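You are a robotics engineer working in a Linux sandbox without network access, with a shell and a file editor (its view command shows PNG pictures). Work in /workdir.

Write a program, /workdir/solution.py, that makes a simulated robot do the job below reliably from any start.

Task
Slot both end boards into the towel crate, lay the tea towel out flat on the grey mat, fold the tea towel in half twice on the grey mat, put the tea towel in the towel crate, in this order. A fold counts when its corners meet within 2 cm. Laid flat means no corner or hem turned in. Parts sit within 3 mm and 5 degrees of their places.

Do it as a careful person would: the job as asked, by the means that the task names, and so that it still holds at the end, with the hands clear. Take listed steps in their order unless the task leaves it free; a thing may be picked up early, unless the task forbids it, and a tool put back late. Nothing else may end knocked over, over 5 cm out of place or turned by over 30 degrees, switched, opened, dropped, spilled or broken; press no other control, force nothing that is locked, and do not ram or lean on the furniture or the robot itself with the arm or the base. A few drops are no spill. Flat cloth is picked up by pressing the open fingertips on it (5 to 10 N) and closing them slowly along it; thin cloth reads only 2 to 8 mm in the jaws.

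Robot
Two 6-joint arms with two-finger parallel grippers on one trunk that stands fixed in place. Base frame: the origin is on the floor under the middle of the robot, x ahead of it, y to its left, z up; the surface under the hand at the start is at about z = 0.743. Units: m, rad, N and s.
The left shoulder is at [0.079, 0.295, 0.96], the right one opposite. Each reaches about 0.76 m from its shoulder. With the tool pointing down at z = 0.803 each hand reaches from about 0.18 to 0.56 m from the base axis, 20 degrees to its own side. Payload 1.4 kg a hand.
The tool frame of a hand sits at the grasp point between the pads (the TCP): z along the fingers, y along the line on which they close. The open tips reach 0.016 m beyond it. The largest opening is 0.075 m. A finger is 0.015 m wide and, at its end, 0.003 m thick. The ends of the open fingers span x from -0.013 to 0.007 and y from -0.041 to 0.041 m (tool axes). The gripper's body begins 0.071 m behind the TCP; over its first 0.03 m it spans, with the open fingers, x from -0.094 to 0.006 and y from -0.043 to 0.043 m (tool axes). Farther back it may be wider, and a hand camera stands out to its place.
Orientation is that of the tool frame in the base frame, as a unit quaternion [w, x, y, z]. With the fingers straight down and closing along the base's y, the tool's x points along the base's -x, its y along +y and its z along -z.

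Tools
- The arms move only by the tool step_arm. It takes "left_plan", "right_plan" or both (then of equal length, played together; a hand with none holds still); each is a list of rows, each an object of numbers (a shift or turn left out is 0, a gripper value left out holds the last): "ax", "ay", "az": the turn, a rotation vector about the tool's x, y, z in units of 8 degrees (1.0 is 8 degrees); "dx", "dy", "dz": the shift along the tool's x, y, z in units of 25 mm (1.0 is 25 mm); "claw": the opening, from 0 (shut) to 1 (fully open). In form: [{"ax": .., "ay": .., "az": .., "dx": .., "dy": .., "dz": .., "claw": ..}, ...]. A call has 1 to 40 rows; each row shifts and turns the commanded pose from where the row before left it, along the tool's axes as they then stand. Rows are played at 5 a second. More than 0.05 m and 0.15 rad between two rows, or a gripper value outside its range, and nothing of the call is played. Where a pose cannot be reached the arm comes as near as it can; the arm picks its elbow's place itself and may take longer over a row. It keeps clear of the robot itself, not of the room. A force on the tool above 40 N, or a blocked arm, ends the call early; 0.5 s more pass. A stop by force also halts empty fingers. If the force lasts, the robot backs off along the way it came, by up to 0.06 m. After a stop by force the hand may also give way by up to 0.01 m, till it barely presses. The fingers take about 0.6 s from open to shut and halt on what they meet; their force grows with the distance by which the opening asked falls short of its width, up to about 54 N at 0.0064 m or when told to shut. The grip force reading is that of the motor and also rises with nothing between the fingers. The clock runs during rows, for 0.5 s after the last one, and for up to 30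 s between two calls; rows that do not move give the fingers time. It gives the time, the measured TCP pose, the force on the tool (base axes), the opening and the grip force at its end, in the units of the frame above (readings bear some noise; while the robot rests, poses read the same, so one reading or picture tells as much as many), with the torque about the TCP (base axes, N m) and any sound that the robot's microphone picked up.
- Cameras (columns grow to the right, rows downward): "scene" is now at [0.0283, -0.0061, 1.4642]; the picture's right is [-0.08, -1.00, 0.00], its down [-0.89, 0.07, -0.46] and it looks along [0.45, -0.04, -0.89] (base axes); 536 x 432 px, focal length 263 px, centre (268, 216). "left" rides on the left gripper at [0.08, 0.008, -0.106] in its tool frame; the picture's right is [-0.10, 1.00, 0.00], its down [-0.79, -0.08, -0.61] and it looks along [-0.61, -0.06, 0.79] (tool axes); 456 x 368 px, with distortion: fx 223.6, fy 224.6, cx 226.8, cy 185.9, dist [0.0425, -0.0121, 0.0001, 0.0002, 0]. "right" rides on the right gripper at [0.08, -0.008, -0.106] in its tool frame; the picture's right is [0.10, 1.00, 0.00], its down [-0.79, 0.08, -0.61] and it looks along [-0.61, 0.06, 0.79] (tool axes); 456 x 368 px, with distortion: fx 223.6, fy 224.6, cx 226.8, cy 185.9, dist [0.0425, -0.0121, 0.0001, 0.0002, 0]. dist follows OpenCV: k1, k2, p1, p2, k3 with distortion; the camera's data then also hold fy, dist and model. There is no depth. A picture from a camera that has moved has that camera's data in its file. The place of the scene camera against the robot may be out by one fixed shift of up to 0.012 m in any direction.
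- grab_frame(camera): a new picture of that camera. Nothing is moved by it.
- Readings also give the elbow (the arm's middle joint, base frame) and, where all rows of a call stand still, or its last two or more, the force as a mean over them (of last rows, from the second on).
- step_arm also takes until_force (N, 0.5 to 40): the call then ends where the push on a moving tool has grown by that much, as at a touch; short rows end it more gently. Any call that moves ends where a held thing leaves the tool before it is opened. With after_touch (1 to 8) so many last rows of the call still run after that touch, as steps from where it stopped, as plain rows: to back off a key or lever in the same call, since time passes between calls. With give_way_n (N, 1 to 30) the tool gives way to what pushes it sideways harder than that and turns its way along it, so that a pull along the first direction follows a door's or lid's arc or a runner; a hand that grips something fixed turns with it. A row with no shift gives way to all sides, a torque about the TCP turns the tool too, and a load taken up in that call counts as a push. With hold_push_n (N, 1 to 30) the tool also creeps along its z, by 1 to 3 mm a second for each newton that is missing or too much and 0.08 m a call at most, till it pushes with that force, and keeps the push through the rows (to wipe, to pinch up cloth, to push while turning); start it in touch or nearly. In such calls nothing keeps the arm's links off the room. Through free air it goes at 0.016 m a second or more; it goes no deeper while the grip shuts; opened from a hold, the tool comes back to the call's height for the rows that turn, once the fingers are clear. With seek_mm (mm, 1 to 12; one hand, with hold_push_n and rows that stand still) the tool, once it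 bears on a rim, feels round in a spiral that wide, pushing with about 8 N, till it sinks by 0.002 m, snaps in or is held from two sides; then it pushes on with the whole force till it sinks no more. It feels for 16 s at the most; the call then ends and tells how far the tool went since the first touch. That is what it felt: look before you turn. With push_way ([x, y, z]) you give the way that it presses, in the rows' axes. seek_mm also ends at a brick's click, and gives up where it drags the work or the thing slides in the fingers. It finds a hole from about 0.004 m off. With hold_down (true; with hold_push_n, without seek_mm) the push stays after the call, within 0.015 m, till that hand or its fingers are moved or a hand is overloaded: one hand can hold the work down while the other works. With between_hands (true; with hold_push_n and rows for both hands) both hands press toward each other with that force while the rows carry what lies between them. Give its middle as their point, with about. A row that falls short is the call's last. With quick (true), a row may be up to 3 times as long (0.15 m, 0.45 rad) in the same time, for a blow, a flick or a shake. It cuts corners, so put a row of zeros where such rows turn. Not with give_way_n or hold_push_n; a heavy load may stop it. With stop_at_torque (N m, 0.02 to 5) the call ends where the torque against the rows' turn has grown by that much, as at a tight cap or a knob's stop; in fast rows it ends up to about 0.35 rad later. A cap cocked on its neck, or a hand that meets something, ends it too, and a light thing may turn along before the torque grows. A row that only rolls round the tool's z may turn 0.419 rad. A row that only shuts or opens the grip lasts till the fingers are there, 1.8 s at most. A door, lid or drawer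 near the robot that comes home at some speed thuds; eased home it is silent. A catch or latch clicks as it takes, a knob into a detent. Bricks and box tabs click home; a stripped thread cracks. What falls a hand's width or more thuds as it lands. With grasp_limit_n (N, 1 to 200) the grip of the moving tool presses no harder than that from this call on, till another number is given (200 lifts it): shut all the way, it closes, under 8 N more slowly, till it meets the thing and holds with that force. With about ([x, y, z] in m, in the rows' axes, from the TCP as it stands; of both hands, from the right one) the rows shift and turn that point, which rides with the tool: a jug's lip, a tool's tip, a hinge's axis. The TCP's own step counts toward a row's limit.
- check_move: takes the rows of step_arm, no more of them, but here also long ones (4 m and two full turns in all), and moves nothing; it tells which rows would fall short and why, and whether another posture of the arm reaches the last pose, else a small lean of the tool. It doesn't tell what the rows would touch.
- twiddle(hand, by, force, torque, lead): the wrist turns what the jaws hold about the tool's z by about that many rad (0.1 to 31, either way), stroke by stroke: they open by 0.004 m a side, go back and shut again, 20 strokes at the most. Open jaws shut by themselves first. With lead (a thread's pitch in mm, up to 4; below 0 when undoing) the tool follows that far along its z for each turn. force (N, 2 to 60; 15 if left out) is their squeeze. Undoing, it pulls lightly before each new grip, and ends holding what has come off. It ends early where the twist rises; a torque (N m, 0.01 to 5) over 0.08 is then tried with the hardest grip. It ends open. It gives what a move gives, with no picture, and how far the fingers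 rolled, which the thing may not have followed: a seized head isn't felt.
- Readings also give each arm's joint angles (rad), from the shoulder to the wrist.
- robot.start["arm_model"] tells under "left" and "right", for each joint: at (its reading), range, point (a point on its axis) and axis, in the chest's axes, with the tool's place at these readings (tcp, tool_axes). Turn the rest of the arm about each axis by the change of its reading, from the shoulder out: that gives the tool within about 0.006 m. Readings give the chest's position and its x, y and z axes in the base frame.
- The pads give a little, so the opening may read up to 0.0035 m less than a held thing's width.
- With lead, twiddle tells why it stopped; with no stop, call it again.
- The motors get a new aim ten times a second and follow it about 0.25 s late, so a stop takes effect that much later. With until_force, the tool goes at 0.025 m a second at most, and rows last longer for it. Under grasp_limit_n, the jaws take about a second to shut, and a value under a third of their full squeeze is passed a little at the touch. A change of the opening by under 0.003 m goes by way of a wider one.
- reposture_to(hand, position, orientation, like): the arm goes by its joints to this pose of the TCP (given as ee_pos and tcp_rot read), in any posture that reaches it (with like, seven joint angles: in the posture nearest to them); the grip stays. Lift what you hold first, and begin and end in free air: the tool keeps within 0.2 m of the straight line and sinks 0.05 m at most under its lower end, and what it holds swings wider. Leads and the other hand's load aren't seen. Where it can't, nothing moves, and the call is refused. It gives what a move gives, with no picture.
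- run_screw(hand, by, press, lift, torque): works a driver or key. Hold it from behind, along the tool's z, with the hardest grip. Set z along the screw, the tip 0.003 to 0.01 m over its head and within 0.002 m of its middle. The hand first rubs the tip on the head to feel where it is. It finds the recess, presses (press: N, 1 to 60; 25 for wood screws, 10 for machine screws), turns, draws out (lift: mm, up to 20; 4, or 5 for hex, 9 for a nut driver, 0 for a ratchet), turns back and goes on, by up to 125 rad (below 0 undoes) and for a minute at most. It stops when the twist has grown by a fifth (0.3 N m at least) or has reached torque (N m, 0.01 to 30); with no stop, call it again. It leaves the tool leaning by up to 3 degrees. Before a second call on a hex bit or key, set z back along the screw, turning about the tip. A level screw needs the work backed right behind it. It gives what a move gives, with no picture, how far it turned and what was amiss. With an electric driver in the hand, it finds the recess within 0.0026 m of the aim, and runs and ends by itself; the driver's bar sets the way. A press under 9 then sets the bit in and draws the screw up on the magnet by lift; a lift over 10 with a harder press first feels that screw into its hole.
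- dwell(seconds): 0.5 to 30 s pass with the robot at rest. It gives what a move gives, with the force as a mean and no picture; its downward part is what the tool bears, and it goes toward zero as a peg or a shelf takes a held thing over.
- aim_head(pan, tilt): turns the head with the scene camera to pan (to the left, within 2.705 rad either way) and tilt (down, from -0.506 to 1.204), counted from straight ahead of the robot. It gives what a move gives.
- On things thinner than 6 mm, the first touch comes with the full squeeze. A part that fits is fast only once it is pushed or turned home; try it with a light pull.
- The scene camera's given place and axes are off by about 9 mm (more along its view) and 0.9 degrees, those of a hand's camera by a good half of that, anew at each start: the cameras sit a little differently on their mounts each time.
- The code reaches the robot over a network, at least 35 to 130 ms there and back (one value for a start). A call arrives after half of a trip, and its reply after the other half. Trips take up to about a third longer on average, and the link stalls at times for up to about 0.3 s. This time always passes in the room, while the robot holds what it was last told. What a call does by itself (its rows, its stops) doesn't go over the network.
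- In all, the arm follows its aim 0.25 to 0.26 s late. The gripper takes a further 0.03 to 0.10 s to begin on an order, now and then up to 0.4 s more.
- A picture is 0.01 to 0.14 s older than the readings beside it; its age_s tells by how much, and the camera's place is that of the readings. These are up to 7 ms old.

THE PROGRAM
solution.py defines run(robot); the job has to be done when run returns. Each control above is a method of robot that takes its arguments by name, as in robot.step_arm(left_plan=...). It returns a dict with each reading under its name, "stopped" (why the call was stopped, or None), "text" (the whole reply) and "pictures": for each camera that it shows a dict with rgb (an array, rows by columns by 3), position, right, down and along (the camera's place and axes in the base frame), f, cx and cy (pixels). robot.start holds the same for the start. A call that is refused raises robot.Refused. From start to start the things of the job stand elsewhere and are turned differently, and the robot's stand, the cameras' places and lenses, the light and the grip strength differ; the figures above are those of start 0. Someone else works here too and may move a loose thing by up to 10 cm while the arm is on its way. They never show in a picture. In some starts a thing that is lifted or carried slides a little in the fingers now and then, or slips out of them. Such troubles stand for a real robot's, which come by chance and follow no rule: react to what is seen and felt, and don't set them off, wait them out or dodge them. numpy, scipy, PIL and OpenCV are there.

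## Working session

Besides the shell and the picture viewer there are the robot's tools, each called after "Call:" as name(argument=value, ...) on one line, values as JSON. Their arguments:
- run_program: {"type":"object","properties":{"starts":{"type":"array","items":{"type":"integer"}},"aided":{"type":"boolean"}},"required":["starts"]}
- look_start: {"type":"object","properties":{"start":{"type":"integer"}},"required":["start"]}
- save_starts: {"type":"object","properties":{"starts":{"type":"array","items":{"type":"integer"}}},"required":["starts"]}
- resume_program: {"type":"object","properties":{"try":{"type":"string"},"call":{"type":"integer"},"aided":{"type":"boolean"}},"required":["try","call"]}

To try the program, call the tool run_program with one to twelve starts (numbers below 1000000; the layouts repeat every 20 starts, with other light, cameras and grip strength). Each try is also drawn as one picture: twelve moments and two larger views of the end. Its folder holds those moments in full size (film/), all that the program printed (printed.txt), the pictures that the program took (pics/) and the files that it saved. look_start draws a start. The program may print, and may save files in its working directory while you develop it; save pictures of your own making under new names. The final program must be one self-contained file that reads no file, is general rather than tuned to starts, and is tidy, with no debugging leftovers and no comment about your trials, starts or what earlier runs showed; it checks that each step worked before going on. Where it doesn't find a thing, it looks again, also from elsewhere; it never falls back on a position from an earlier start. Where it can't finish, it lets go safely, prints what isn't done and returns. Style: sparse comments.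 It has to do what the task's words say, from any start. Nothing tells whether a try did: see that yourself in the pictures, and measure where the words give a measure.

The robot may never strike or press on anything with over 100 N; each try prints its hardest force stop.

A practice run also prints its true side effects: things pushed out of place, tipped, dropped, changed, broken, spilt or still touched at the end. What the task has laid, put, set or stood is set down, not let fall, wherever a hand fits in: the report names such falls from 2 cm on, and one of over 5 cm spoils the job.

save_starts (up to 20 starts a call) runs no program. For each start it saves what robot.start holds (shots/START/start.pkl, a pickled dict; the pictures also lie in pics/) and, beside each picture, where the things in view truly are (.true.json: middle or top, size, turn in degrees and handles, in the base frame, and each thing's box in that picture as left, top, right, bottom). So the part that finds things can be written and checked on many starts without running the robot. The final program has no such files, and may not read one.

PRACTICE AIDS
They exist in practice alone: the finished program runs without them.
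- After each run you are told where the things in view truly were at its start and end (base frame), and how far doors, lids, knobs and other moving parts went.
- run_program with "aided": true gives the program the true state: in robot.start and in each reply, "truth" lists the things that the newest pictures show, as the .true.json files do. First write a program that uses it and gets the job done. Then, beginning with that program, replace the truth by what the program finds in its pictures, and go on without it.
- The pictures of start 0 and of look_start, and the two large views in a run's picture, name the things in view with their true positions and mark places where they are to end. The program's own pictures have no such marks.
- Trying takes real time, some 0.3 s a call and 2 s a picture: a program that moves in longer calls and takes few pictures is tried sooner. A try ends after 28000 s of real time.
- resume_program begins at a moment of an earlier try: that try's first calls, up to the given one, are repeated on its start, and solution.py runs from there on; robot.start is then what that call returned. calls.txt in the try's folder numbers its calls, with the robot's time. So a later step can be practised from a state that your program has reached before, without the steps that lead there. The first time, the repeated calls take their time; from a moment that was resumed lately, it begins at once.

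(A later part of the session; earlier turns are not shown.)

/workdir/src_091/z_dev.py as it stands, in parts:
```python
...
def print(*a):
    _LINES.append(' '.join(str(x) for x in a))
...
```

```bash
cd /workdir && cat src/e_outline.py src/g_spread.py
```

```text
# ---------------------------------------------------------------- seeing the towel

CLOTH_Z = MAT_Z + 0.002
STRIPE = 0.034
PLACES = np.array([(1, 1), (-1, 1), (-1, -1), (1, -1)])


class Corner:
    """A corner of the towel's outline, with the way along its middle into the cloth."""

    def __init__(self, point, inward, quality):
        self.point, self.inward, self.quality = point, inward, quality


class Outline:
    """The towel in a chart: its area, its rim and those corners at which two hems meet."""

    def __init__(self, chart):
        self.chart, rgb = chart, chart.rgb
        red = reddish(rgb) & chart.seen
        warmth = rgb[..., 0] / (rgb[..., 2] + 1)
        light = ((rgb[..., 0] > 145) & (warmth > 0.87) | (rgb[..., 0] > 70) & (warmth > 1.02)) & ~wooden(rgb)
        mask = (red | light) & chart.seen & morph(red, cv2.MORPH_DILATE, 0.034 / chart.step)
        mask = ndimage.binary_fill_holes(morph(mask, cv2.MORPH_CLOSE, 0.005 / chart.step))
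        labels, count = ndimage.label(morph(mask, cv2.MORPH_OPEN, 1))
        stripes = ndimage.sum(red, labels, np.arange(count + 1)) * chart.step ** 2
        self.mask = (labels > 0) & (stripes > max(1e-4, 0.05 * stripes[1:].max(initial=0)))[labels]
        self.points = chart.points[self.mask]
        self.area = len(self.points) * chart.step ** 2
        self.clear = ~morph(np.pad(~chart.seen[1:-1, 1:-1], 1, constant_values=True), cv2.MORPH_DILATE, 3)
        self.loops = [loop[:, 0, ::-1] for loop in cv2.findContours(self.mask.astype(np.uint8), cv2.RETR_EXTERNAL, cv2.CHAIN_APPROX_NONE)[0]]
        self.rim = chart.point(np.concatenate([np.zeros((0, 2)), *(loop[self.clear[tuple(loop.T)]] for loop in self.loops)]))
        self.redness = np.log((rgb[..., 0] + 4) / (rgb[..., 1] + 4))
        self.corners = [corner for loop in self.loops for corner in self.corners_of(loop)]

    def weave(self, point, radius):
        """The direction of the stripes round a point, times four, as a complex number that is 1 long where they agree."""
        offsets = (self.points - point)[:, :2]
        near = np.linalg.norm(offsets, axis=1) < radius
        if near.sum() < 20:
            return 0j
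        redness = self.redness[self.mask][near]
        angles = np.linspace(0, np.pi, 24, endpoint=False)
        waves = np.exp(2j * np.pi / STRIPE * offsets[near] @ np.array([np.cos(angles), np.sin(angles)]))
        power = np.abs((redness - redness.mean()) @ waves) ** 4 + 1e-12
        return power @ np.exp(4j * angles) / power.sum()

    def edge(self, point, inward, reach=0.04):
        """The rim near a point, as met by one who comes along inward."""
        offsets = self.points - point
        near = (np.abs(offsets @ np.cross(UP, inward)) < 0.012) & (np.abs(offsets @ inward) < reach)
        if not near.any():
            raise Failed("the towel is no longer where it was seen")
        return Corner(point + inward * (offsets[near] @ inward).min(), inward, 0.0)

    def corner_toward(self, inward):
        """The outmost corner as met by one who comes along inward; a mere point of the rim has no quality."""
        if not len(self.points):
            raise Failed("the towel is not to be seen")
        outmost = Corner(self.points[(self.points @ inward).argmin()], inward, 0.0)
        found = [corner for corner in self.corners if corner.inward @ inward > 0.8 and norm(corner.point - outmost.point) < 0.04]
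        return max([outmost, *found], key=lambda corner: corner.quality)

    def corners_of(self, loop):
        points = ndimage.gaussian_filter1d(self.chart.point(loop), 1.0, axis=0, mode="wrap")
        run = np.r_[0, np.cumsum(np.linalg.norm(np.diff(points, axis=0), axis=1))]
        even = np.searchsorted(run, np.arange(0, run[-1], 0.002))
        points, clear = points[even], self.clear[tuple(loop[even].T)]
        if len(points) < 60:
            return
        ahead, behind = np.roll(points, -12, 0) - points, points - np.roll(points, 12, 0)
        bend = -np.arctan2(np.cross(behind, ahead)[:, 2], (behind * ahead).sum(1)) * np.sign(cv2.contourArea(np.float32(loop[:, ::-1]), True))
        for index in np.nonzero((bend > 0.9) & (bend == ndimage.maximum_filter1d(bend, 21, mode="wrap")))[0]:
            if not clear[np.arange(index - 14, index + 15) % len(points)].all():
                continue
            sides = [(index + way * np.arange(4, 22)) % len(points) for way in (1, -1)]
            sides = [points[side[clear[side]]] for side in sides]
            ways = [np.linalg.svd(side - side.mean(0))[2][0] for side in sides]
            ways = [way * np.sign(way @ (side[-1] - side[0])) for way, side in zip(ways, sides)]
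            if abs(ways[0] @ ways[1]) > 0.5:
                continue
            along = np.linalg.lstsq(np.c_[ways[0], -ways[1]], sides[1].mean(0) - sides[0].mean(0), rcond=None)[0][0]
            tip, inward = sides[0].mean(0) + along * ways[0], unit(ways[0] + ways[1])
            weave = self.weave(tip + 0.035 * inward, 0.048)
            twist = abs(np.angle(-weave * np.exp(-4j * heading(inward)))) / 4
            faults = np.array([ways[0] @ ways[1] / 0.35, twist / 0.2, norm(tip - points[index]) / 0.012, max(0.45 - abs(weave), 0) / 0.3])
            quality = float(np.exp(-faults @ faults))
            if quality > 0.1:
                yield Corner(tip, inward, quality)


class Sheet:
    """An outline taken as a rectangle: its corners in turn, the first two on a long side."""

    def __init__(self, outline):
        if not len(outline.points):
            raise Failed("the towel is not to be seen")
        self.outline, self.centre = outline, outline.points.mean(0)
        box = cv2.boxPoints(cv2.minAreaRect(np.float32(outline.points[:, :2])))
        box = np.roll(box, int(norm(box[1] - box[0]) < norm(box[2] - box[1])), 0)
        self.corners = [outline.corner_toward(at(unit(unit(before - point) + unit(after - point)), 0))
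                        for before, point, after in zip(np.roll(box, 1, 0), box, np.roll(box, -1, 0))]
        self.sides = list(zip(self.corners, self.corners[1:] + self.corners[:1]))
        self.lengths = np.array([norm(a.point - b.point) for a, b in self.sides]).reshape(2, 2)
        self.share = outline.area / TOWEL.prod()
        self.square = min(corner.quality for corner in self.corners)
        along = unit(self.corners[1].point - self.corners[0].point + self.corners[2].point - self.corners[3].point)
        self.axes = np.array([along, np.cross(along, UP)]) * np.sign(along[1] + 1e-9)

    def corner(self, place):
        """The corner on the left (1) or right (-1), and on the far (1) or near (-1) side."""
        return max(self.corners, key=lambda corner: corner.point @ (place @ self.axes))

    def dent(self):
        """How far the rim lies, at the most, inside the full towel as fitted to the corners, and where."""
        corners = np.array([self.corner(place).point for place in PLACES])
        spin = np.angle((corners[:, :2] @ (1, 1j)) @ ((PLACES * TOWEL) @ (-1j, 1)))
        axes = np.array([level(spin + np.pi / 2), level(spin)])
        offsets = (self.outline.rim - corners.mean(0)) @ axes.T
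        depths = TOWEL / 2 - np.abs(offsets)
        worst = depths.min(1).argmax()
        outward = np.sign(offsets[worst]) * (depths[worst] < depths[worst].min() + 0.025) @ axes
        return depths[worst].min(), Corner(self.outline.rim[worst], -unit(outward), 0.0)

    def measures(self, size, slack):
        return (np.abs(self.lengths - size) < slack).all() and abs(self.outline.area / np.prod(size) - 1.05) < 0.22

    def breadth(self, side):
        """The mean width near the left (1) or right (-1) end."""
        depths = (self.corner(np.array([side, 1])).point - self.outline.points) @ self.axes[0] * side
        return (np.abs(depths - 0.09) < 0.04).sum() * self.outline.chart.step ** 2 / 0.08


class Pattern:
    """Where the stripes run on the flat towel: by them the top layer of a pile is told from those below."""

    STEP, PATCH, REACH = 0.001, 0.046, (-0.008, 0.05)

    def __init__(self, sheet):
        outline, waves = sheet.outline, 0
        for place in PLACES:
            corner = sheet.corner(place).point
            hems = np.array([unit(sheet.corner(place * flip).point - corner) for flip in ((-1, 1), (1, -1))])
            depths = (outline.points - corner) @ np.linalg.pinv(hems)
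            near = (np.abs(depths - 0.005 - STRIPE) < STRIPE).all(1)
            redness = outline.redness[outline.mask][near]
            waves = waves + (redness - redness.sum() / max(near.sum(), 1)) @ np.exp(2j * np.pi / STRIPE * place * (TOWEL / 2 - depths[near] + 0.002))
        self.phases = np.angle(waves)

    def find(self, sheet, place, spot, facing=1):
        """Where a spot of the towel (in halves of its size) lies on top at that corner of a pile, and how well it matches."""
        outline, start = sheet.outline, sheet.corner(place).point
        spots = spot * TOWEL / 2 - facing * np.outer(np.arange(0.004, self.PATCH, self.STEP), place)
        stripes = np.maximum(np.cos(2 * np.pi / STRIPE * spots - self.phases), -0.2)
        patch = np.float32(stripes[:, :1] + stripes[:, 1] + 0.7 * stripes[:, :1] * stripes[:, 1])
        depths = np.arange(self.REACH[0], self.REACH[1] + self.PATCH, self.STEP)
        grid, found = np.stack(np.meshgrid(depths, depths, indexing="ij"), -1), []
        for twists in itertools.product((0, -0.1, 0.1, -0.2, 0.2), repeat=2):
            inward = np.array([-side * turn(UP * twist) @ axis for side, twist, axis in zip(place, twists, sheet.axes)])
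            cells = outline.chart.cell(start + (grid + 0.004) @ inward)
            scores = cv2.matchTemplate(sample(np.float32(outline.redness), cells[..., ::-1]), patch, cv2.TM_CCOEFF_NORMED)
            merits = scores - 5 * grid[:len(scores), :len(scores)].sum(-1) - 0.6 * np.square(twists).sum()
            for cell in np.argwhere(scores == ndimage.maximum_filter(scores, 21)):
                found.append((merits[tuple(cell)], start + grid[tuple(cell)] @ inward, scores[tuple(cell)]))
        return max(found, key=lambda match: match[0])[1:]


# ---------------------------------------------------------------- laying the towel out

def corner_holds(corner, askew=0.0, width=0.042):
    """Holds that pinch a corner along its middle or, at the cost of askew, along either hem."""
    holds = []
    for side in (-1, 0, 1):
        inward = level(heading(corner.inward) + side * np.pi / 4)
        aside = level(heading(corner.inward) - side * np.pi / 4) * (0.012 if side else 0.003)
        holds.append(Hold(corner.point + inward * (0.008 + width) + aside, inward, width, corner, askew * abs(side)))
    return holds


def inner_holds(outline, rim_point):
    """Wide holds just inside a point of the rim."""
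    near = outline.points[np.linalg.norm(outline.points - rim_point, axis=1) < 0.06]
    mark = Corner(rim_point, unit(near.mean(0) - rim_point), 0.0)
    ways = [level(heading(mark.inward) + turned) for turned in np.arange(-2, 2) * np.pi / 4]
    return [Hold(rim_point + (0.024 + 0.01 * way @ mark.inward) * mark.inward + 0.03 * way, way, 0.06, mark, 1.3 - 0.3 * way @ mark.inward)
            for way in ways]


def rough_holds(outline, rim_point):
    corners = [corner for corner in outline.corners if corner.quality > 0.4 and norm(corner.point - rim_point) < 0.04]
    return sum(map(corner_holds, corners), inner_holds(outline, rim_point))


class Spreader:
    """Opens the towel by hanging it from ever better holds and drawing it over the mat."""

    def __init__(self, hands):
        self.hands, self.world, self.body = hands, hands.world, hands.body
        self.middle = self.world.frames["mat"][:3, 3] + (0, 0.005, 0)
        self.chance = np.random.default_rng(0)
        self.ways, self.shares, self.strokes = [], [], 0

    def take_anywhere(self, outline):
        """Pinches the clearest corner, or else a place that sticks out far."""
        centre, best = outline.points.mean(0), (None, np.inf)
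        places = [(corner.point, 6 * corner.quality) for corner in outline.corners if corner.quality > 0.45]
        places += [(outline.rim[(outline.rim @ level(angle)).argmax()], 0.0) for angle in np.arange(8) * np.pi / 4]
        for point, worth in places:
            hand = HANDS[int(point[1] < 0)]
            holds, cost = self.hands.choose({hand: rough_holds(outline, point)})
            cost += 2 * abs(norm((point - self.body.arms[hand].base)[:2]) - 0.4) - 40 * min(norm(point - centre), 0.13) - worth + self.chance.random()
            best = min(best, (holds, cost), key=lambda option: option[1])
        if best[0] is None:
            raise Failed("the towel is out of reach")
        self.hands.pinch(best[0])
        return next(iter(best[0]))

    def take_outmost(self, hand, outline, angle):
        """Pinches the towel where it reaches farthest toward a heading, or near there."""
        for turned in (0, 0.5, -0.5, 1, -1):
            holds, _ = self.hands.choose({hand: rough_holds(outline, outline.rim[(outline.rim @ level(angle + turned)).argmax()])})
            if holds:
                return self.hands.pinch(holds)
        raise Failed("the towel is out of reach")

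    def hang(self, hand):
        """How far the towel hangs down from a hand."""
        view = self.world.overview()
        eye, tip = view.pose[:3, 3], self.hands.tip(hand)
        lowest = self.hands.outline(view).points[:, 0].min(initial=1.0)
        length = tip[2] - eye[2] + (eye[2] - CLOTH_Z) * (tip[0] - eye[0]) / (lowest - eye[0])
        note('hang', length, mm(tip[2] - towel_truth(self.world)[0][:, 2]))
        return length

    def trail(self, hand):
        """Hangs the towel from one hand and draws it over the mat; the other hand takes the corner that trails."""
        hands, side, y = self.hands, SIDE[hand], self.middle[1]
        start = hands.tip(hand)
        hands.carry({hand: [at(start, max(start[2], 0.9)), (0.45, (start[1] + y + side * 0.2) / 2, 1.13), (0.46, y + side * 0.1, 1.27),
                            (0.46, y - side * 0.06, 1.25)]}, {hand: downward(-side * 0.7)}, 0.22)
        scale = np.clip(self.hang(hand) / 0.5, 0.6, 1)
        line = ((0.46, -0.06, 0.507), (0.46, 0.09, 0.447), (0.44, 0.26, 0.327), (0.42, 0.39, 0.177))
        hands.carry({hand: [(x, y + side * scale * aside, MAT_Z + scale * rise) for x, aside, rise in line]}, {hand: downward()}, 0.17)
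        for _ in range(3):
            outline, tip = hands.outline(), hands.tip(hand)
            short = side * y - (side * outline.rim[:, 1]).min()
            if short < 0.0 or abs(tip[1]) > 0.5:
                break
            hands.carry({hand: [tip + (0, side * (short + 0.04), 0)]}, {hand: downward()}, 0.12)
        self.take_outmost(OTHER[hand], outline, -side * np.pi / 2)

    def drape(self):
        """Hangs the towel taut between both hands and lays it over the mat toward the robot; returns its span."""
        hands, (x, y, _) = self.hands, self.middle
        half = max(hands.span() / 2 - 0.003, 0.08)
        hands.swing({hand: np.array([x + 0.04, y + SIDE[hand] * half, 1.1]) for hand in HANDS}, dict.fromkeys(HANDS, downward()))
        span = hands.tauten()
        goals = {hand: Hold((x - 0.135, y + 0.01 + SIDE[hand] * min(span, 0.46) / 2), level(0), 0) for hand in HANDS}
        for goal in goals.values():
            goal.rotation = downward()
        hands.lay(goals, skimming(level(np.pi), TOWEL[1] - 0.03, 0.09, 0.04))
        return span

    def neighbour(self, outline):
        """The hand that is to change its hold, and its corner: the end of a long hem that runs on top to the other hand."""
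        options = []
        for hand, corner in itertools.product(HANDS, outline.corners):
            hem = at(self.hands.tip(OTHER[hand]), CLOTH_Z) - corner.point
            if hem[0] < -0.09 and norm(hem) > 0.33:
                inside = np.cross(UP, unit(hem)) * np.sign(np.cross(hem, corner.inward)[2])
                weave = outline.weave(corner.point + hem / 2 + 0.045 * inside, 0.055)
                options.append(((weave * np.exp(-4j * heading(hem))).real + 0.5 * corner.quality, hand, corner))
        note('neighbours', [(round(a, 2), h, mm(c.point[:2]), round(c.quality, 2)) for a, h, c in options])
        return max(options, key=lambda option: option[0], default=(0, None, None))[1:]

    def open_up(self, outline, top=None):
        """One try to get from any heap, or a bundle's top corner, by way of two opposite corners to a towel that lies about open."""
        hands, self.ways, self.shares = self.hands, [True], []
        holds = top is not None and hands.choose({"right": inner_holds(outline, top)})[0]
        if holds:
            hands.pinch(holds)
        self.trail("right" if holds else self.take_anywhere(outline))
        if self.drape() > 0.39:
            outline = hands.outline()
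            hand, corner = self.neighbour(outline)
            if hand and outline.area < 0.75 * TOWEL.prod():
                hands.let_go([hand])
                hands.pinch(hands.chosen({hand: rough_holds(outline, corner.point)}))
                self.drape()
        hands.let_go(HANDS)

    def hem_holds(self, sheet, hem):
        """The best holds of both hands on the ends of a hem, and their cost."""
        options = [self.hands.choose({hand: corner_holds(corner, 1.5) if corner.quality > 0.2 else rough_holds(sheet.outline, corner.point)
                                      for hand, corner in zip(HANDS, ends)})
                   for ends in (hem, hem[::-1]) if unit(ends[1].point - ends[0].point)[1] < 0.3]
        return min(options, key=lambda option: option[1])

    def relay(self, sheet):
        """Takes a long hem by its corners and lays the towel down anew, toward the robot or, more smoothly, away from it."""
        hands, options = self.hands, []
        for hem in sheet.sides[::2]:
            holds, cost = self.hem_holds(sheet, hem)
            if holds:
                left, right = (holds[hand].mark.point for hand in HANDS)
                toward, quality = bool(np.cross(left - right, UP) @ (sheet.centre - left) > 0), min(corner.quality for corner in hem)
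                repeats = len(list(itertools.takewhile(lambda way: way == toward, reversed(self.ways))))
                options.append((0.3 * cost - quality - (quality > 0.3 and not toward) + 0.9 * repeats + 0.3 * self.chance.random(), toward, holds))
        if not options:
            return self.open_up(sheet.outline)
        _, toward, holds = min(options, key=lambda option: option[0])
        note('relay', toward)
        hands.pinch(holds)
        self.lay_out(holds, toward)

    def lay_out(self, holds, toward):
        hands, way = self.hands, level(np.pi * toward)
        self.ways.append(toward)
        hands.rise(HANDS, 0.025)
        goals = conveying(holds, self.middle + (0, 0.01, 0) + way * 0.15, np.pi / 2, hands.tauten(0.006))
        goals = hands.choose({hand: [goal] for hand, goal in goals.items()})[0] or goals
        hands.lay(goals, skimming(way, TOWEL[1] - 0.015, 0.14 if toward else 0.075))
        hands.unpinch(goals)

    def open_strip(self, strip):
        """Undoes the first fold; holds well inside the corners take the upper layer alone."""
        hands = self.hands
        hands.pinch(hands.chosen({hand: inner_holds(strip.outline, strip.corner(place).point) for hand, place in zip(HANDS, PLACES)}))
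        self.ways.append(True)
        self.drape()
        hands.let_go(HANDS)

    def smooth(self, flaw):
        """Strokes a flaw of the rim outward; returns whether a hand could get there."""
        holds = []
        for turned, width in itertools.product((0, -0.4, 0.4), (0.07, 0.045)):
            way = level(heading(flaw.inward) + turned)
            holds.append(Hold(flaw.point + (0.6 * width + 0.007) * way, way, width, flaw, 2 * abs(turned) - 20 * width))
            holds[-1].sweep = -0.02 * way
        holds, _ = min((self.hands.choose({hand: holds}) for hand in HANDS), key=lambda option: option[1])
        note('smooth', mm(flaw.point[:2]), holds and list(holds))
        for hand, hold in (holds or {}).items():
            self.hands.stretch(hand, hold)
        return bool(holds)

    def improve(self, sheet, flaws):
        """Smooths a towel that lies open, lays one that is mostly open anew as long as that leads anywhere, or else begins from one corner."""
        self.strokes += 1
        if flaws and self.strokes + len(flaws) < 5 and self.smooth(flaws[0]):
            return
        self.strokes = 0
        self.shares.append(sheet.share)
        stuck = len(self.shares) > 9 or len(self.shares) > 4 and max(self.shares[-3:]) < 0.88
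        if not stuck and (sheet.share > 0.62 or sheet.lengths.max() > 0.4 and sheet.square > 0.1):
            self.relay(sheet)
        else:
            self.open_up(sheet.outline)

    def put_down(self):
        """Lays whatever is held on the mat and lets go."""
        hands = self.hands
        held = [hand for hand in HANDS if hands.holds(hand)]
        if len(held) == 1 and hands.tip(held[0])[2] > 0.8:
            hand = held[0]
            hands.let_go([OTHER[hand]])
            self.body.park([OTHER[hand]])
            line = np.linspace((0.45, self.middle[1] - SIDE[hand] * 0.06, 1.05), (0.42, self.middle[1] + SIDE[hand] * 0.12, 0.77), 4)
            hands.carry({hand: [at(hands.tip(hand), max(hands.tip(hand)[2], 0.95)), *line]}, {hand: downward()})
        elif held and max(hands.tip(hand)[2] for hand in held) > 0.8:
            self.drape()
        hands.let_go(HANDS)
```

```bash
cd /workdir && for r in runs/091_*; do echo == $r; grep -E "FLAT|RIDGE|STATE 1|taut" $r/out.txt | grep -A3 FLAT | grep -v '^--' | sed -e "s/'slant.*'shift'/shift/; s/'pre.*'high'/high/" | cut -c1-200; done
```

```text
== runs/091_start112
[255 481s] FLAT 0.98 {shift: 0.003, high: 0.115, 'grip': 6}
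[265 500s] taut 0.0111 0.3989
[266 500s] RIDGE [[590, -265, 747], [346, -244, 744], [335, 169, 745], [594, 168, 750]] 0.84
[272 516s] STATE 1 0.55 [430, 435, 171, 173] lt,rt,rb-lb [[1, -34], [-431, -33], [-425, -9]] gaps [34, 25, 433]
[452 925s] FLAT 0.99 {shift: 0.003, high: 0.115, 'grip': 6}
[463 944s] taut 0.0168 0.4099
[464 944s] RIDGE [[340, -297, 744], [592, -261, 755], [550, 158, 747], [301, 132, 744]] 0.83
[470 960s] STATE 1 0.53 [432, 430, 165, 175] lt,rt,rb-lb [[14, -27], [-407, -13], [-428, -2]] gaps [30, 23, 442]
== runs/091_start113
[217 388s] FLAT 1.0 {shift: 0.006, high: 0.115, 'grip': 200}
[228 410s] taut 0.0129 0.4093
[229 410s] RIDGE [[590, -280, 744], [327, -266, 752], [344, 168, 744], [591, 155, 747]] 0.83
[235 426s] STATE 1 0.56 [430, 435, 169, 167] lt,rt,rb-lb [[-15, -32], [-451, -33], [-437, 5]] gaps [36, 40, 453]
[404 786s] FLAT 0.97 {shift: 0.003, high: 0.095, 'grip': 200}
[415 809s] taut 0.0138 0.408
[416 809s] RIDGE [[350, -273, 748], [581, -271, 755], [606, 155, 744], [356, 155, 749]] 0.8
[422 825s] STATE 1 0.56 [435, 437, 161, 182] lt,rt,rb-lb [[6, -28], [-421, -32], [-433, 5]] gaps [29, 38, 440]
== runs/091_start114
[202 370s] FLAT 0.98 {shift: 0.006, high: 0.095, 'grip': 200}
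[212 392s] taut 0.014 0.4081
[213 392s] RIDGE [[311, -257, 744], [566, -269, 750], [599, 162, 745], [346, 176, 743]] 0.82
[219 408s] STATE 1 0.53 [442, 439, 157, 160] lt,rt,rb-lb [[3, 5], [-430, 5], [-438, 4]] gaps [6, 7, 441]
[347 674s] FLAT 0.97 {shift: 0.006, high: 0.095, 'grip': 200}
[357 695s] taut 0.0129 0.4059
[358 695s] RIDGE [[317, -289, 744], [562, -290, 757], [581, 135, 745], [327, 138, 744]] 0.81
[364 712s] STATE 1 0.52 [440, 439, 160, 158] lt,rt,rb-lb [[3, 4], [-426, -2], [-433, -3]] gaps [5, 7, 436]
== runs/091_start115
[213 378s] FLAT 0.98 {shift: 0.006, high: 0.115, 'grip': 200}
[223 400s] taut 0.0152 0.4045
[224 400s] RIDGE [[332, -251, 744], [589, -247, 744], [582, 183, 745], [368, 146, 766]] 0.82
[230 416s] STATE 1 0.55 [437, 431, 158, 176] lt,rt,rb-lb [[23, -46], [-412, -11], [-429, -9]] gaps [52, 18, 454]
[442 848s] FLAT 0.98 {shift: 0.003, high: 0.115, 'grip': 200}
[452 870s] taut 0.0163 0.3998
[453 870s] RIDGE [[599, -254, 744], [343, -252, 745], [349, 182, 744], [591, 178, 747]] 0.82
[459 890s] STATE 1 0.57 [431, 434, 178, 165] lt,rt,rb-lb [[-10, -32], [-444, -30], [-435, 3]] gaps [33, 34, 445]
== runs/091_start116
[207 375s] FLAT 1.0 {shift: 0.003, high: 0.095, 'grip': 6}
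[218 395s] taut 0.0149 0.4076
[219 395s] RIDGE [[581, -277, 744], [321, -278, 744], [327, 153, 748], [567, 157, 750]] 0.82
[225 411s] STATE 1 0.52 [434, 431, 161, 173] lt,rt,rb-lb [[11, -31], [-425, -2], [-435, -6]] gaps [33, 11, 446]
== runs/091_start117
== runs/091_start118
[241 451s] FLAT 0.98 {shift: 0.006, high: 0.095, 'grip': 200}
[251 478s] taut 0.0144 0.4013
[252 478s] RIDGE [[349, -269, 750], [600, -262, 749], [604, 167, 744], [355, 163, 744]] 0.83
[258 493s] STATE 1 0.53 [428, 433, 153, 157] lt,rt,rb-lb [[16, -27], [-413, -11], [-430, -5]] gaps [32, 17, 447]
== runs/091_start119
[204 392s] FLAT 1.0 {shift: 0.006, high: 0.115, 'grip': 6}
[213 412s] taut 0.0169 0.3977
[214 412s] RIDGE [[306, -284, 744], [560, -285, 744], [572, 149, 745], [322, 151, 748]] 0.82
[220 433s] STATE 1 0.53 [435, 440, 161, 163] lt,rt,rb-lb [[3, 5], [-432, 6], [-437, 5]] gaps [6, 5, 440]
== runs/091_start120
[283 524s] FLAT 1.0 {shift: 0.003, high: 0.115, 'grip': 200}
[293 546s] taut 0.0125 0.4114
[294 546s] RIDGE [[360, -282, 749], [622, -278, 753], [617, 153, 744], [363, 149, 751]] 0.84
[300 560s] STATE 1 0.54 [434, 426, 163, 169] lt,rt,rb-lb [[31, -17], [-399, -3], [-415, 4]] gaps [35, 17, 446]
[502 960s] FLAT 0.98 {shift: 0.003, high: 0.095, 'grip': 200}
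[511 976s] taut 0.0111 0.3989
[512 976s] RIDGE [[637, -292, 744], [381, -286, 744], [381, 145, 745], [631, 138, 744]] 0.83
[518 991s] STATE 1 0.52 [434, 443, 158, 150] lt,rt,rb-lb [[-15, 1], [-447, -7], [-430, 15]] gaps [16, 28, 448]
== runs/091_start121
[302 626s] FLAT 0.76 {shift: 0.006, high: 0.115, 'grip': 6}
[312 656s] taut 0.0146 0.4073
[313 656s] RIDGE [[336, -262, 747], [550, -238, 758], [509, 186, 744], [338, 139, 757]] 0.76
[319 673s] STATE 1 0.54 [436, 440, 163, 170] lt,rt,rb-lb [[17, 176], [-408, 146], [-395, -69]] gaps [177, 216, 480]
[466 990s] FLAT 0.76 {shift: 0.003, high: 0.115, 'grip': 6}
[477 1010s] taut 0.0164 0.4091
[478 1010s] RIDGE [[336, -262, 747], [550, -238, 758], [509, 186, 744], [338, 139, 757]] 0.76
== runs/091_start122
[282 553s] FLAT 1.0 {shift: 0.006, high: 0.115, 'grip': 6}
[292 578s] taut 0.0178 0.4056
[293 578s] RIDGE [[317, -259, 744], [568, -263, 745], [574, 170, 747], [327, 171, 745]] 0.82
[299 594s] STATE 1 0.53 [437, 435, 160, 160] lt,rt,rb-lb [[1, 4], [-434, 4], [-434, 2]] gaps [4, 2, 436]
[409 811s] FLAT 0.98 {shift: 0.006, high: 0.115, 'grip': 6}
[420 834s] taut 0.0171 0.4059
[421 834s] RIDGE [[575, 170, 746], [319, 170, 746], [312, -258, 745], [570, -262, 748]] 0.82
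[427 850s] STATE 1 0.53 [436, 440, 158, 157] lt,rt,rb-lb [[1, 7], [-433, 6], [-432, 9]] gaps [7, 3, 434]
== runs/091_start123
[214 432s] FLAT 0.98 {shift: 0.003, high: 0.115, 'grip': 6}
[223 454s] taut 0.0155 0.3975
[224 454s] RIDGE [[605, -264, 751], [350, -275, 744], [339, 158, 744], [589, 168, 745]] 0.82
[230 470s] STATE 1 0.53 [433, 435, 160, 178] lt,rt,rb-lb [[8, -30], [-425, -4], [-436, -7]] gaps [31, 12, 445]
```

```bash
cd /workdir && for r in runs/091_*; do echo == $r; grep -E "FLAT|STATE|bundle |in crate|failed" $r/out.txt | grep -v "holds no cloth" | sed -e "s/'slant.*'high'/high/; s/lt,rt,rb-lb//" | cut -c1-190; done
```

```text
== runs/091_start112
[255 481s] FLAT 0.98 {high: 0.115, 'grip': 6}
[272 516s] STATE 1 0.55 [430, 435, 171, 173]  [[1, -34], [-431, -33], [-425, -9]] gaps [34, 25, 433]
[452 925s] FLAT 0.99 {high: 0.115, 'grip': 6}
[470 960s] STATE 1 0.53 [432, 430, 165, 175]  [[14, -27], [-407, -13], [-428, -2]] gaps [30, 23, 442]
[478 976s] STATE 1 0.52 [437, 427, 164, 157]  [[3, -14], [-405, -7], [-425, 6]] gaps [14, 23, 428]
[486 992s] STATE 1 0.52 [439, 429, 163, 163]  [[-10, -11], [-407, -11], [-427, 1]] gaps [15, 23, 427]
== runs/091_start113
[217 388s] FLAT 1.0 {high: 0.115, 'grip': 200}
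[235 426s] STATE 1 0.56 [430, 435, 169, 167]  [[-15, -32], [-451, -33], [-437, 5]] gaps [36, 40, 453]
[404 786s] FLAT 0.97 {high: 0.095, 'grip': 200}
[422 825s] STATE 1 0.56 [435, 437, 161, 182]  [[6, -28], [-421, -32], [-433, 5]] gaps [29, 38, 440]
[436 850s] STATE 1 0.52 [445, 435, 162, 164]  [[0, -8], [-420, -23], [-431, -4]] gaps [8, 22, 432]
[450 875s] STATE 1 0.53 [444, 433, 161, 165]  [[0, -7], [-420, -8], [-431, 1]] gaps [7, 15, 431]
[471 915s] STATE 2 0.27 [211, 221, 174, 163]  [[2, -8], [7, -6], [11, -4]] gaps [8, 4, 12]
[471 915s] bundle seen [0, 0] 0.96 past [11, 7] | seen [4, 13] 0.97 past [7, 10] | err [2, 4] bottom err [0, 1]
[493 955s] STATE 3 0.25 [193, 199, 153, 166]  [[1, -6], [-3, -3], [-19, 14]] gaps [6, 23, 28]
[493 955s] in crate [-64, -7]
[497 962s] failed the towel is no longer where it was seen
== runs/091_start114
[202 370s] FLAT 0.98 {high: 0.095, 'grip': 200}
[219 408s] STATE 1 0.53 [442, 439, 157, 160]  [[3, 5], [-430, 5], [-438, 4]] gaps [6, 7, 441]
[238 446s] STATE 2 0.27 [214, 223, 163, 156]  [[4, 4], [6, -3], [-2, -1]] gaps [6, 8, 8]
[238 446s] bundle seen [-8, -3] 0.97 past [-4, 0] | seen [-2, 0] 0.97 past [-5, 0] | err [1, 2] bottom err [-2, -4]
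[258 484s] STATE 3 0.23 [195, 201, 154, 160]  [[-5, 4], [-6, -5], [-21, 2]] gaps [6, 17, 21]
[258 484s] in crate [-62, -8]
[260 486s] bundle seen [-22, -4] 0.91 past [-534, -15] | seen [-14, 1] 0.90 past [-503, -21] | err [3, -4] bottom err [521, 9]
[347 674s] FLAT 0.97 {high: 0.095, 'grip': 200}
[364 712s] STATE 1 0.52 [440, 439, 160, 158]  [[3, 4], [-426, -2], [-433, -3]] gaps [5, 7, 436]
[383 750s] STATE 2 0.27 [213, 219, 167, 158]  [[3, 5], [2, 1], [-9, 0]] gaps [6, 11, 13]
[383 750s] bundle seen [-13, -4] 0.96 past [-11, -5] | seen [0, 2] 0.95 past [-3, -1] | err [0, 0] bottom err [-1, 0]
[406 789s] STATE 3 0.25 [203, 225, 163, 156]  [[-4, 3], [-7, 0], [-25, 7]] gaps [5, 19, 26]
[406 789s] in crate [-69, -9]
[408 792s] bundle seen [-20, 0] 0.91 past [-558, 31] | seen [-11, 0] 0.88 past [-509, 29] | err [4, -7] bottom err [541, -35]
== runs/091_start115
[213 378s] FLAT 0.98 {high: 0.115, 'grip': 200}
[230 416s] STATE 1 0.55 [437, 431, 158, 176]  [[23, -46], [-412, -11], [-429, -9]] gaps [52, 18, 454]
[244 442s] STATE 1 0.55 [445, 435, 159, 174]  [[20, -42], [-414, -8], [-432, -5]] gaps [47, 18, 454]
[258 467s] STATE 1 0.53 [444, 433, 166, 154]  [[9, -24], [-426, 0], [-432, 4]] gaps [26, 7, 442]
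[266 482s] STATE 1 0.54 [440, 438, 165, 162]  [[3, -2], [-427, -2], [-433, 2]] gaps [4, 7, 436]
[286 527s] STATE 2 0.28 [201, 220, 175, 173]  [[3, -2], [17, -9], [9, 2]] gaps [4, 14, 19]
[286 527s] bundle seen [2, -7] 0.97 past [7, 7] | seen [-16, 7] 0.97 past [-22, 5] | err [3, 2] bottom err [2, -1]
[309 569s] STATE 3 0.26 [204, 215, 149, 170]  [[4, -2], [7, -8], [-9, 8]] gaps [4, 23, 23]
[309 569s] in crate [-58, -8]
[442 848s] FLAT 0.98 {high: 0.115, 'grip': 200}
[459 890s] STATE 1 0.57 [431, 434, 178, 165]  [[-10, -32], [-444, -30], [-435, 3]] gaps [33, 34, 445]
== runs/091_start116
[207 375s] FLAT 1.0 {high: 0.095, 'grip': 6}
[225 411s] STATE 1 0.52 [434, 431, 161, 173]  [[11, -31], [-425, -2], [-435, -6]] gaps [33, 11, 446]
[245 450s] STATE 2 0.28 [218, 204, 176, 184]  [[16, -28], [21, -20], [24, -26]] gaps [33, 7, 36]
[245 450s] bundle seen [-8, -23] 0.97 past [-5, -32] | seen [0, 3] 0.95 past [6, -13] | err [-33, 4] bottom err [-20, 38]
== runs/091_start117
== runs/091_start118
[241 451s] FLAT 0.98 {high: 0.095, 'grip': 200}
[258 493s] STATE 1 0.53 [428, 433, 153, 157]  [[16, -27], [-413, -11], [-430, -5]] gaps [32, 17, 447]
[270 516s] STATE 1 0.53 [432, 432, 155, 160]  [[12, -16], [-418, -5], [-434, -5]] gaps [20, 16, 447]
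[277 530s] STATE 1 0.51 [422, 450, 142, 147]  [[23, -11], [-404, -7], [-433, -19]] gaps [26, 31, 456]
[289 553s] STATE 1 0.53 [430, 429, 157, 147]  [[22, -11], [-405, -11], [-423, -21]] gaps [24, 21, 445]
[309 592s] STATE 2 0.25 [201, 215, 162, 137]  [[21, -8], [28, -16], [20, -28]] gaps [23, 15, 35]
[309 592s] bundle seen [-2, -12] 0.79 past [-1, -19] | seen [4, 7] 0.83 past [5, 10] | err [0, 1] bottom err [-1, -1]
== runs/091_start119
[44 76s] failed stopped in row 10 (right hand): the held thing left the tool; the commanded pose is now the measured one
[204 392s] FLAT 1.0 {high: 0.115, 'grip': 6}
[220 433s] STATE 1 0.53 [435, 440, 161, 163]  [[3, 5], [-432, 6], [-437, 5]] gaps [6, 5, 440]
[240 473s] STATE 2 0.27 [213, 220, 172, 160]  [[3, 5], [2, -3], [-7, 2]] gaps [6, 10, 10]
[240 473s] bundle seen [-10, -8] 0.96 past [-13, -3] | seen [-4, -2] 0.97 past [-4, 0] | err [-1, -2] bottom err [1, -2]
[260 512s] STATE 3 0.28 [237, 219, 160, 161]  [[0, 4], [-12, -6], [-27, 2]] gaps [4, 17, 27]
[260 512s] in crate [-61, -7]
[262 515s] bundle seen [-27, -3] 0.91 past [-566, 3] | seen [-23, -7] 0.90 past [-523, 0] | err [-1, -4] bottom err [538, -8]
== runs/091_start120
[30 42s] failed stopped in row 6 (left hand): the held thing left the tool; the commanded pose is now the measured one
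[39 61s] failed stopped in row 6 (left hand): the held thing left the tool; the commanded pose is now the measured one
[205 366s] failed the towel is no longer where it was seen
[211 379s] failed the towel is no longer where it was seen
[217 391s] failed the towel is no longer where it was seen
[223 404s] failed the towel is no longer where it was seen
[283 524s] FLAT 1.0 {high: 0.115, 'grip': 200}
[296 552s] failed stopped in row 15 (right hand): the held thing left the tool; the commanded pose is now the measured one
[300 560s] STATE 1 0.54 [434, 426, 163, 169]  [[31, -17], [-399, -3], [-415, 4]] gaps [35, 17, 446]
[313 584s] STATE 1 0.54 [439, 424, 163, 163]  [[28, -11], [-405, 7], [-419, 14]] gaps [30, 15, 447]
[327 610s] STATE 1 0.54 [436, 441, 168, 163]  [[17, 11], [-416, 8], [-420, 12]] gaps [20, 6, 437]
[347 649s] STATE 2 0.28 [223, 218, 187, 161]  [[17, 12], [6, 3], [-2, 6]] gaps [21, 8, 21]
[347 649s] bundle seen [-16, -9] 0.96 past [-17, -10] | seen [-22, -2] 0.96 past [-22, -3] | err [2, -1] bottom err [0, 3]
[371 691s] STATE 3 0.26 [218, 218, 155, 158]  [[-1, 3], [-15, -8], [-27, 1]] gaps [3, 15, 27]
[371 691s] in crate [-53, -9]
[373 694s] bundle seen [8, 3] 0.77 past [-535, -19] | seen [7, 3] 0.79 past [-501, -14] | err [39, 4] bottom err [549, 22]
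[502 960s] FLAT 0.98 {high: 0.095, 'grip': 200}
[518 991s] STATE 1 0.52 [434, 443, 158, 150]  [[-15, 1], [-447, -7], [-430, 15]] gaps [16, 28, 448]
== runs/091_start121
[47 76s] failed stopped in row 7 (right hand): the held thing left the tool; the commanded pose is now the measured one
[57 101s] failed stopped in row 14 (right hand): the held thing left the tool; the commanded pose is now the measured one
[59 106s] failed the first board is out of reach
[60 106s] failed the first board is out of reach
[61 106s] failed the first board is out of reach
[62 106s] failed the first board is out of reach
[69 130s] failed the right hand has missed the first board
[302 626s] FLAT 0.76 {high: 0.115, 'grip': 6}
[319 673s] STATE 1 0.54 [436, 440, 163, 170]  [[17, 176], [-408, 146], [-395, -69]] gaps [177, 216, 480]
[326 687s] STATE 1 0.52 [437, 430, 153, 148]  [[13, 176], [-411, 136], [-393, -79]] gaps [177, 216, 480]
[340 715s] STATE 1 0.52 [439, 441, 141, 151]  [[12, 176], [-412, 134], [-393, -81]] gaps [177, 216, 480]
[360 757s] STATE 2 0.27 [201, 218, 177, 153]  [[3, 177], [-419, 112], [-388, -102]] gaps [177, 216, 480]
[360 757s] bundle seen [3, 8] 0.94 past [15, 5] | seen [-20, -8] 0.92 past [-15, -14] | err [396, 237] bottom err [-10, -46]
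[466 990s] FLAT 0.76 {high: 0.115, 'grip': 6}
== runs/091_start122
[282 553s] FLAT 1.0 {high: 0.115, 'grip': 6}
[299 594s] STATE 1 0.53 [437, 435, 160, 160]  [[1, 4], [-434, 4], [-434, 2]] gaps [4, 2, 436]
[319 633s] STATE 2 0.27 [217, 217, 168, 163]  [[1, 5], [-4, -10], [-4, -8]] gaps [5, 2, 16]
[319 633s] bundle seen [-4, -14] 0.97 past [-6, -15] | seen [-14, -6] 0.97 past [-14, -11] | err [0, -1] bottom err [1, 0]
[340 672s] STATE 3 0.28 [233, 231, 160, 160]  [[-2, 4], [-14, -13], [-25, -4]] gaps [4, 14, 25]
[340 672s] in crate [-63, -7]
[342 674s] bundle seen [-23, -11] 0.90 past [-563, 8] | seen [-23, -8] 0.89 past [-529, 11] | err [1, -5] bottom err [541, -21]
[344 678s] failed the towel is no longer where it was seen
[409 811s] FLAT 0.98 {high: 0.115, 'grip': 6}
[427 850s] STATE 1 0.53 [436, 440, 158, 157]  [[1, 7], [-433, 6], [-432, 9]] gaps [7, 3, 434]
[448 889s] STATE 2 0.27 [220, 225, 171, 162]  [[-1, 7], [19, 0], [17, 3]] gaps [7, 4, 21]
[448 889s] bundle seen [-1, -7] 0.97 past [21, -11] | seen [-2, 0] 0.97 past [15, -6] | err [2, -4] bottom err [-2, 3]
[471 930s] STATE 3 0.26 [222, 223, 152, 160]  [[2, 4], [18, -1], [18, 1]] gaps [4, 2, 18]
[471 930s] in crate [-59, -9]
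[473 932s] bundle seen [-1, -8] 0.91 past [-540, -8] | seen [-3, -6] 0.90 past [-514, -4] | err [2, -8] bottom err [558, -3]
[475 935s] failed the towel is no longer where it was seen
== runs/091_start123
[30 45s] failed stopped in row 6 (left hand): the held thing left the tool; the commanded pose is now the measured one
[39 66s] failed stopped in row 6 (left hand): the held thing left the tool; the commanded pose is now the measured one
[214 432s] FLAT 0.98 {high: 0.115, 'grip': 6}
[230 470s] STATE 1 0.53 [433, 435, 160, 178]  [[8, -30], [-425, -4], [-436, -7]] gaps [31, 12, 445]
[242 495s] STATE 1 0.51 [424, 431, 165, 141]  [[-5, -9], [-429, 8], [-432, 14]] gaps [10, 7, 433]
[256 522s] STATE 1 0.48 [427, 444, 160, 108]  [[-35, 17], [-438, 28], [-433, 32]] gaps [39, 6, 439]
[385 803s] failed the towel is no longer where it was seen
```

```bash
cd /workdir && cat tmp/t77.py; cat > tmp/t81.py <<'E'
import pickle,sys,re,glob,numpy as np
for run in sorted(glob.glob('runs/091_*')):
    txt=open(run+'/out.txt').read().splitlines()
    log=pickle.load(open(run+'/log.pkl','rb'))
    st=[(int(re.match(r'\[(\d+)',l)[1]),l.split()[3]) for l in txt if ' STATE ' in l]
    for (a,s),(b,t) in zip(st,st[1:]):
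        if (s,t)!=('2','3'): continue
        print('==',run,a,b)
        order=None
        for i in range(a,b+1):
            n,kw,o=log[i]
            c=[np.array(t['own_corners']) for t in o.get('truth',[]) if t['name']=='tea towel']
            if not c: continue
            c=c[0]
            if order is None: order=np.argsort(c[:,2])
            c=c[order]
            print(i,n[:5],np.int32(np.round(c[0]*1000)).tolist(),np.int32(np.round((c[1:]-c[0])*1000)).tolist(), np.int32(np.array(o.get('right_ee_pos',[0,0,0]))*1000).tolist(),o.get('right_grip_width'))
E
python3 tmp/t81.py | awk '{k=$3$4$5$6$7$8$9$10$11$12$13$14; if(k!=p||$1=="==")print; p=k}' | head -120
```

```text
import sys,pickle,numpy as np
log=pickle.load(open(f'runs/{sys.argv[1]}/log.pkl','rb'))
for i,(n,kw,o) in enumerate(log):
    t=[t for t in o.get('truth',[]) if t['name']=='tea towel']
    if t and i>=int(sys.argv[2]):
        c=np.array(t[0]['own_corners'])[[1,2,3,0]]
        print(i,n,np.round(o.get('right_ee_pos',[0,0,0]),3),o.get('right_grip_width'),np.int32(np.round(1000*c[3])),np.int32(np.round(1000*(c[:3]-c[3]))).tolist())
== runs/091_start113 471 493
471 grab_ [498, 158, 744] [[-7, 6, 1], [-8, 1, 1], [-6, 10, 6]] [0, 0, 0] None
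481 step_ [498, 158, 744] [[-7, 6, 1], [-8, 1, 1], [-3, 7, 6]] [451, -18, 761] 0.0469
483 step_ [498, 158, 744] [[-7, 6, 0], [-8, 1, 1], [-1, 6, 5]] [452, -8, 761] 0.0174
484 step_ [496, 167, 744] [[-8, 10, 0], [-9, 5, 1], [0, 7, 5]] [449, 9, 777] 0.0036
485 step_ [496, 167, 744] [[-8, 10, 0], [-9, 5, 1], [1, 6, 5]] [446, 10, 787] 0.0036
487 step_ [497, -49, 744] [[-5, 2, 3], [-8, 6, 4], [4, -12, 2]] [409, -208, 788] 0.0036
489 step_ [488, -359, 749] [[-3, -4, 2], [-5, 1, 3], [13, -20, 2]] [406, -522, 815] 0.0036
490 step_ [487, -362, 749] [[-3, -4, 2], [-5, 1, 3], [13, -21, 2]] [407, -541, 778] 0.0036
491 step_ [487, -362, 749] [[-3, -3, 2], [-6, 1, 3], [13, -20, 1]] [408, -543, 837] 0.0218
== runs/091_start114 238 258
238 grab_ [458, 165, 744] [[-4, 5, 2], [3, 5, 2], [-1, -2, 10]] [0, 0, 0] None
246 step_ [458, 165, 744] [[-4, 5, 2], [3, 5, 1], [2, -6, 11]] [424, -30, 762] 0.0491
247 step_ [458, 165, 744] [[-4, 3, 3], [3, 5, 1], [3, -9, 11]] [423, -23, 761] 0.0324
248 step_ [458, 165, 744] [[-4, 3, 3], [3, 5, 1], [3, -7, 12]] [421, -13, 761] 0.0185
249 step_ [458, 165, 744] [[-4, 3, 3], [3, 5, 1], [3, -8, 12]] [417, 0, 775] 0.0077
252 step_ [466, -21, 744] [[-4, -6, 3], [4, -3, 1], [2, -18, 12]] [404, -209, 794] 0.0077
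254 step_ [476, -348, 765] [[-5, -6, -11], [4, -4, -14], [3, -21, -2]] [401, -525, 825] 0.0077
255 step_ [476, -348, 765] [[-5, -7, -11], [4, -5, -14], [3, -22, -2]] [399, -543, 785] 0.0077
256 step_ [476, -348, 765] [[-5, -6, -11], [4, -5, -14], [3, -21, -2]] [402, -544, 846] 0.0217
== runs/091_start114 383 406
383 grab_ [459, 165, 744] [[4, 4, 2], [1, 2, 3], [2, -9, 9]] [0, 0, 0] None
391 step_ [459, 165, 744] [[4, 4, 2], [1, 3, 3], [2, -9, 9]] [425, -33, 761] 0.0638
395 step_ [459, 165, 744] [[4, 4, 2], [1, 2, 3], [3, -10, 9]] [422, -13, 762] 0.0368
396 step_ [459, 165, 744] [[4, 4, 2], [1, 1, 3], [3, -10, 10]] [422, -11, 761] 0.0188
397 step_ [459, 165, 744] [[3, 4, 2], [1, 1, 3], [6, -13, 10]] [416, 0, 776] 0.0068
398 step_ [459, 165, 744] [[3, 4, 2], [1, 1, 3], [6, -13, 11]] [418, 4, 793] 0.0068
400 step_ [483, -45, 744] [[4, 1, 2], [0, -2, 3], [3, -18, 9]] [407, -209, 795] 0.0061
401 grab_ [483, -46, 744] [[4, 2, 2], [0, -1, 3], [3, -17, 9]] [0, 0, 0] None
402 step_ [496, -367, 749] [[3, -4, 1], [0, -8, 3], [5, -25, 7]] [401, -523, 824] 0.0061
403 step_ [494, -369, 749] [[4, -4, 1], [0, -8, 3], [6, -25, 7]] [402, -541, 785] 0.0061
404 step_ [494, -369, 749] [[3, -4, 1], [0, -7, 3], [6, -25, 7]] [402, -543, 845] 0.0222
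== runs/091_start115 286 309
286 grab_ [536, 165, 744] [[-2, 3, 1], [-9, 17, 6], [2, 9, 8]] [0, 0, 0] None
292 step_ [536, 165, 744] [[-2, 3, 1], [-9, 17, 6], [2, 9, 7]] [467, -22, 762] 0.0641
297 step_ [536, 165, 744] [[-2, 3, 2], [-9, 16, 6], [2, 8, 7]] [467, -13, 761] 0.0489
298 step_ [536, 165, 744] [[-2, 3, 2], [-9, 17, 7], [3, 7, 7]] [469, -1, 762] 0.0369
299 step_ [536, 165, 744] [[-2, 4, 2], [-9, 17, 8], [4, 5, 5]] [470, 0, 761] 0.0197
303 step_ [494, -46, 744] [[-2, 4, 2], [-6, 11, 8], [5, -6, 6]] [410, -211, 788] 0.0041
304 grab_ [494, -46, 744] [[-2, 4, 2], [-6, 10, 8], [5, -6, 6]] [0, 0, 0] None
305 step_ [477, -367, 749] [[-2, 4, 2], [-8, 7, 9], [8, -9, 6]] [411, -508, 841] 0.0041
306 step_ [477, -367, 749] [[-2, 4, 2], [-8, 7, 8], [8, -9, 6]] [410, -539, 778] 0.0042
== runs/091_start119 240 260
240 grab_ [445, 168, 744] [[4, 4, 2], [-3, 1, 11], [4, -6, 11]] [0, 0, 0] None
248 step_ [445, 168, 744] [[4, 4, 2], [-3, 0, 12], [4, -9, 11]] [428, -35, 762] 0.0467
249 step_ [445, 168, 744] [[4, 4, 2], [-3, 0, 12], [4, -10, 11]] [426, -26, 762] 0.0348
250 step_ [445, 168, 744] [[4, 5, 2], [-3, 0, 12], [5, -10, 11]] [425, -20, 761] 0.018
251 step_ [442, 175, 744] [[4, 5, 2], [-4, 1, 12], [9, -12, 10]] [421, -5, 774] 0.0063
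252 step_ [442, 175, 744] [[4, 5, 2], [-4, 1, 12], [9, -12, 11]] [421, 0, 791] 0.0063
254 step_ [466, -27, 744] [[5, 1, 2], [-4, -12, 13], [6, -27, 10]] [409, -209, 795] 0.0063
256 step_ [474, -364, 749] [[4, 0, 2], [-5, -13, 13], [6, -26, 10]] [409, -500, 847] 0.0063
257 step_ [474, -364, 749] [[4, 0, 2], [-5, -13, 13], [6, -27, 10]] [409, -530, 782] 0.0063
258 step_ [474, -364, 749] [[4, 0, 2], [-5, -13, 13], [5, -27, 10]] [409, -532, 843] 0.0218
== runs/091_start120 347 371
347 grab_ [476, 160, 744] [[7, 20, 1], [1, 6, 5], [6, 0, 16]] [0, 0, 0] None
359 step_ [476, 160, 744] [[7, 20, 1], [1, 6, 5], [6, 1, 16]] [460, -19, 764] 0.0491
360 step_ [476, 160, 744] [[7, 20, 1], [1, 7, 5], [6, 1, 16]] [460, -14, 765] 0.0376
361 step_ [476, 160, 744] [[7, 20, 1], [1, 7, 5], [6, 2, 16]] [461, -9, 765] 0.017
362 step_ [476, 160, 744] [[7, 20, 1], [1, 7, 5], [6, 1, 16]] [454, 2, 779] 0.0044
363 step_ [476, 160, 744] [[7, 20, 1], [1, 7, 4], [6, 1, 16]] [454, 2, 793] 0.0042
365 step_ [464, -57, 744] [[12, 17, 2], [2, 4, 5], [5, -3, 15]] [409, -212, 793] 0.0042
367 step_ [467, -367, 749] [[3, -1, 11], [-7, -16, 7], [2, -29, 12]] [410, -505, 846] 0.0042
368 step_ [467, -367, 749] [[3, -1, 11], [-7, -15, 7], [2, -28, 11]] [408, -535, 782] 0.0046
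369 step_ [467, -367, 749] [[3, -1, 11], [-7, -15, 7], [2, -27, 11]] [409, -536, 842] 0.022
== runs/091_start122 319 340
319 grab_ [456, 166, 744] [[5, 2, 3], [-9, -6, 5], [-7, -6, 9]] [0, 0, 0] None
328 step_ [456, 166, 744] [[5, 2, 3], [-8, -8, 8], [-5, -12, 11]] [423, -25, 761] 0.0464
329 step_ [456, 166, 744] [[5, 2, 3], [-9, -8, 8], [-4, -12, 11]] [422, -17, 761] 0.0329
330 step_ [456, 166, 744] [[5, 2, 3], [-9, -8, 7], [-4, -12, 10]] [420, -9, 760] 0.0186
331 step_ [454, 171, 744] [[4, 4, 4], [-10, -5, 7], [-4, -10, 9]] [416, 2, 774] 0.007
332 step_ [454, 171, 744] [[4, 4, 4], [-10, -5, 7], [-4, -10, 10]] [416, 9, 792] 0.007
334 step_ [469, -35, 744] [[4, 0, 3], [-11, -11, 9], [-6, -19, 11]] [404, -207, 792] 0.007
336 step_ [481, -370, 749] [[4, -2, 4], [-11, -14, 7], [-2, -25, 10]] [405, -514, 847] 0.007
337 step_ [481, -370, 749] [[4, -2, 4], [-12, -14, 7], [-3, -25, 10]] [403, -546, 784] 0.007
== runs/091_start122 448 471
448 grab_ [461, 170, 744] [[-4, 19, 2], [7, 1, 3], [-1, 17, 8]] [0, 0, 0] None
459 step_ [461, 170, 744] [[-4, 18, 2], [7, 1, 3], [-1, 16, 8]] [426, -1, 761] 0.0486
460 step_ [461, 170, 744] [[-4, 17, 2], [7, 1, 3], [-1, 16, 8]] [425, 6, 761] 0.0362
461 step_ [461, 170, 744] [[-4, 17, 2], [7, 1, 3], [-1, 15, 8]] [425, 11, 761] 0.0222
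462 step_ [461, 170, 744] [[-4, 18, 1], [6, 1, 4], [-1, 16, 8]] [419, 23, 771] 0.0046
463 step_ [461, 170, 744] [[-4, 19, 1], [6, 2, 3], [-1, 17, 8]] [422, 27, 788] 0.0046
465 step_ [471, -59, 744] [[-1, 19, 2], [6, 1, 3], [2, 17, 8]] [407, -206, 787] 0.0045
466 grab_ [471, -59, 744] [[-1, 19, 2], [6, 0, 3], [2, 16, 8]] [0, 0, 0] None
467 step_ [477, -391, 749] [[-1, 18, 1], [4, 2, 4], [1, 18, 8]] [406, -515, 839] 0.0045
468 step_ [477, -391, 749] [[-1, 18, 1], [4, 2, 4], [1, 18, 7]] [403, -547, 775] 0.0045
```

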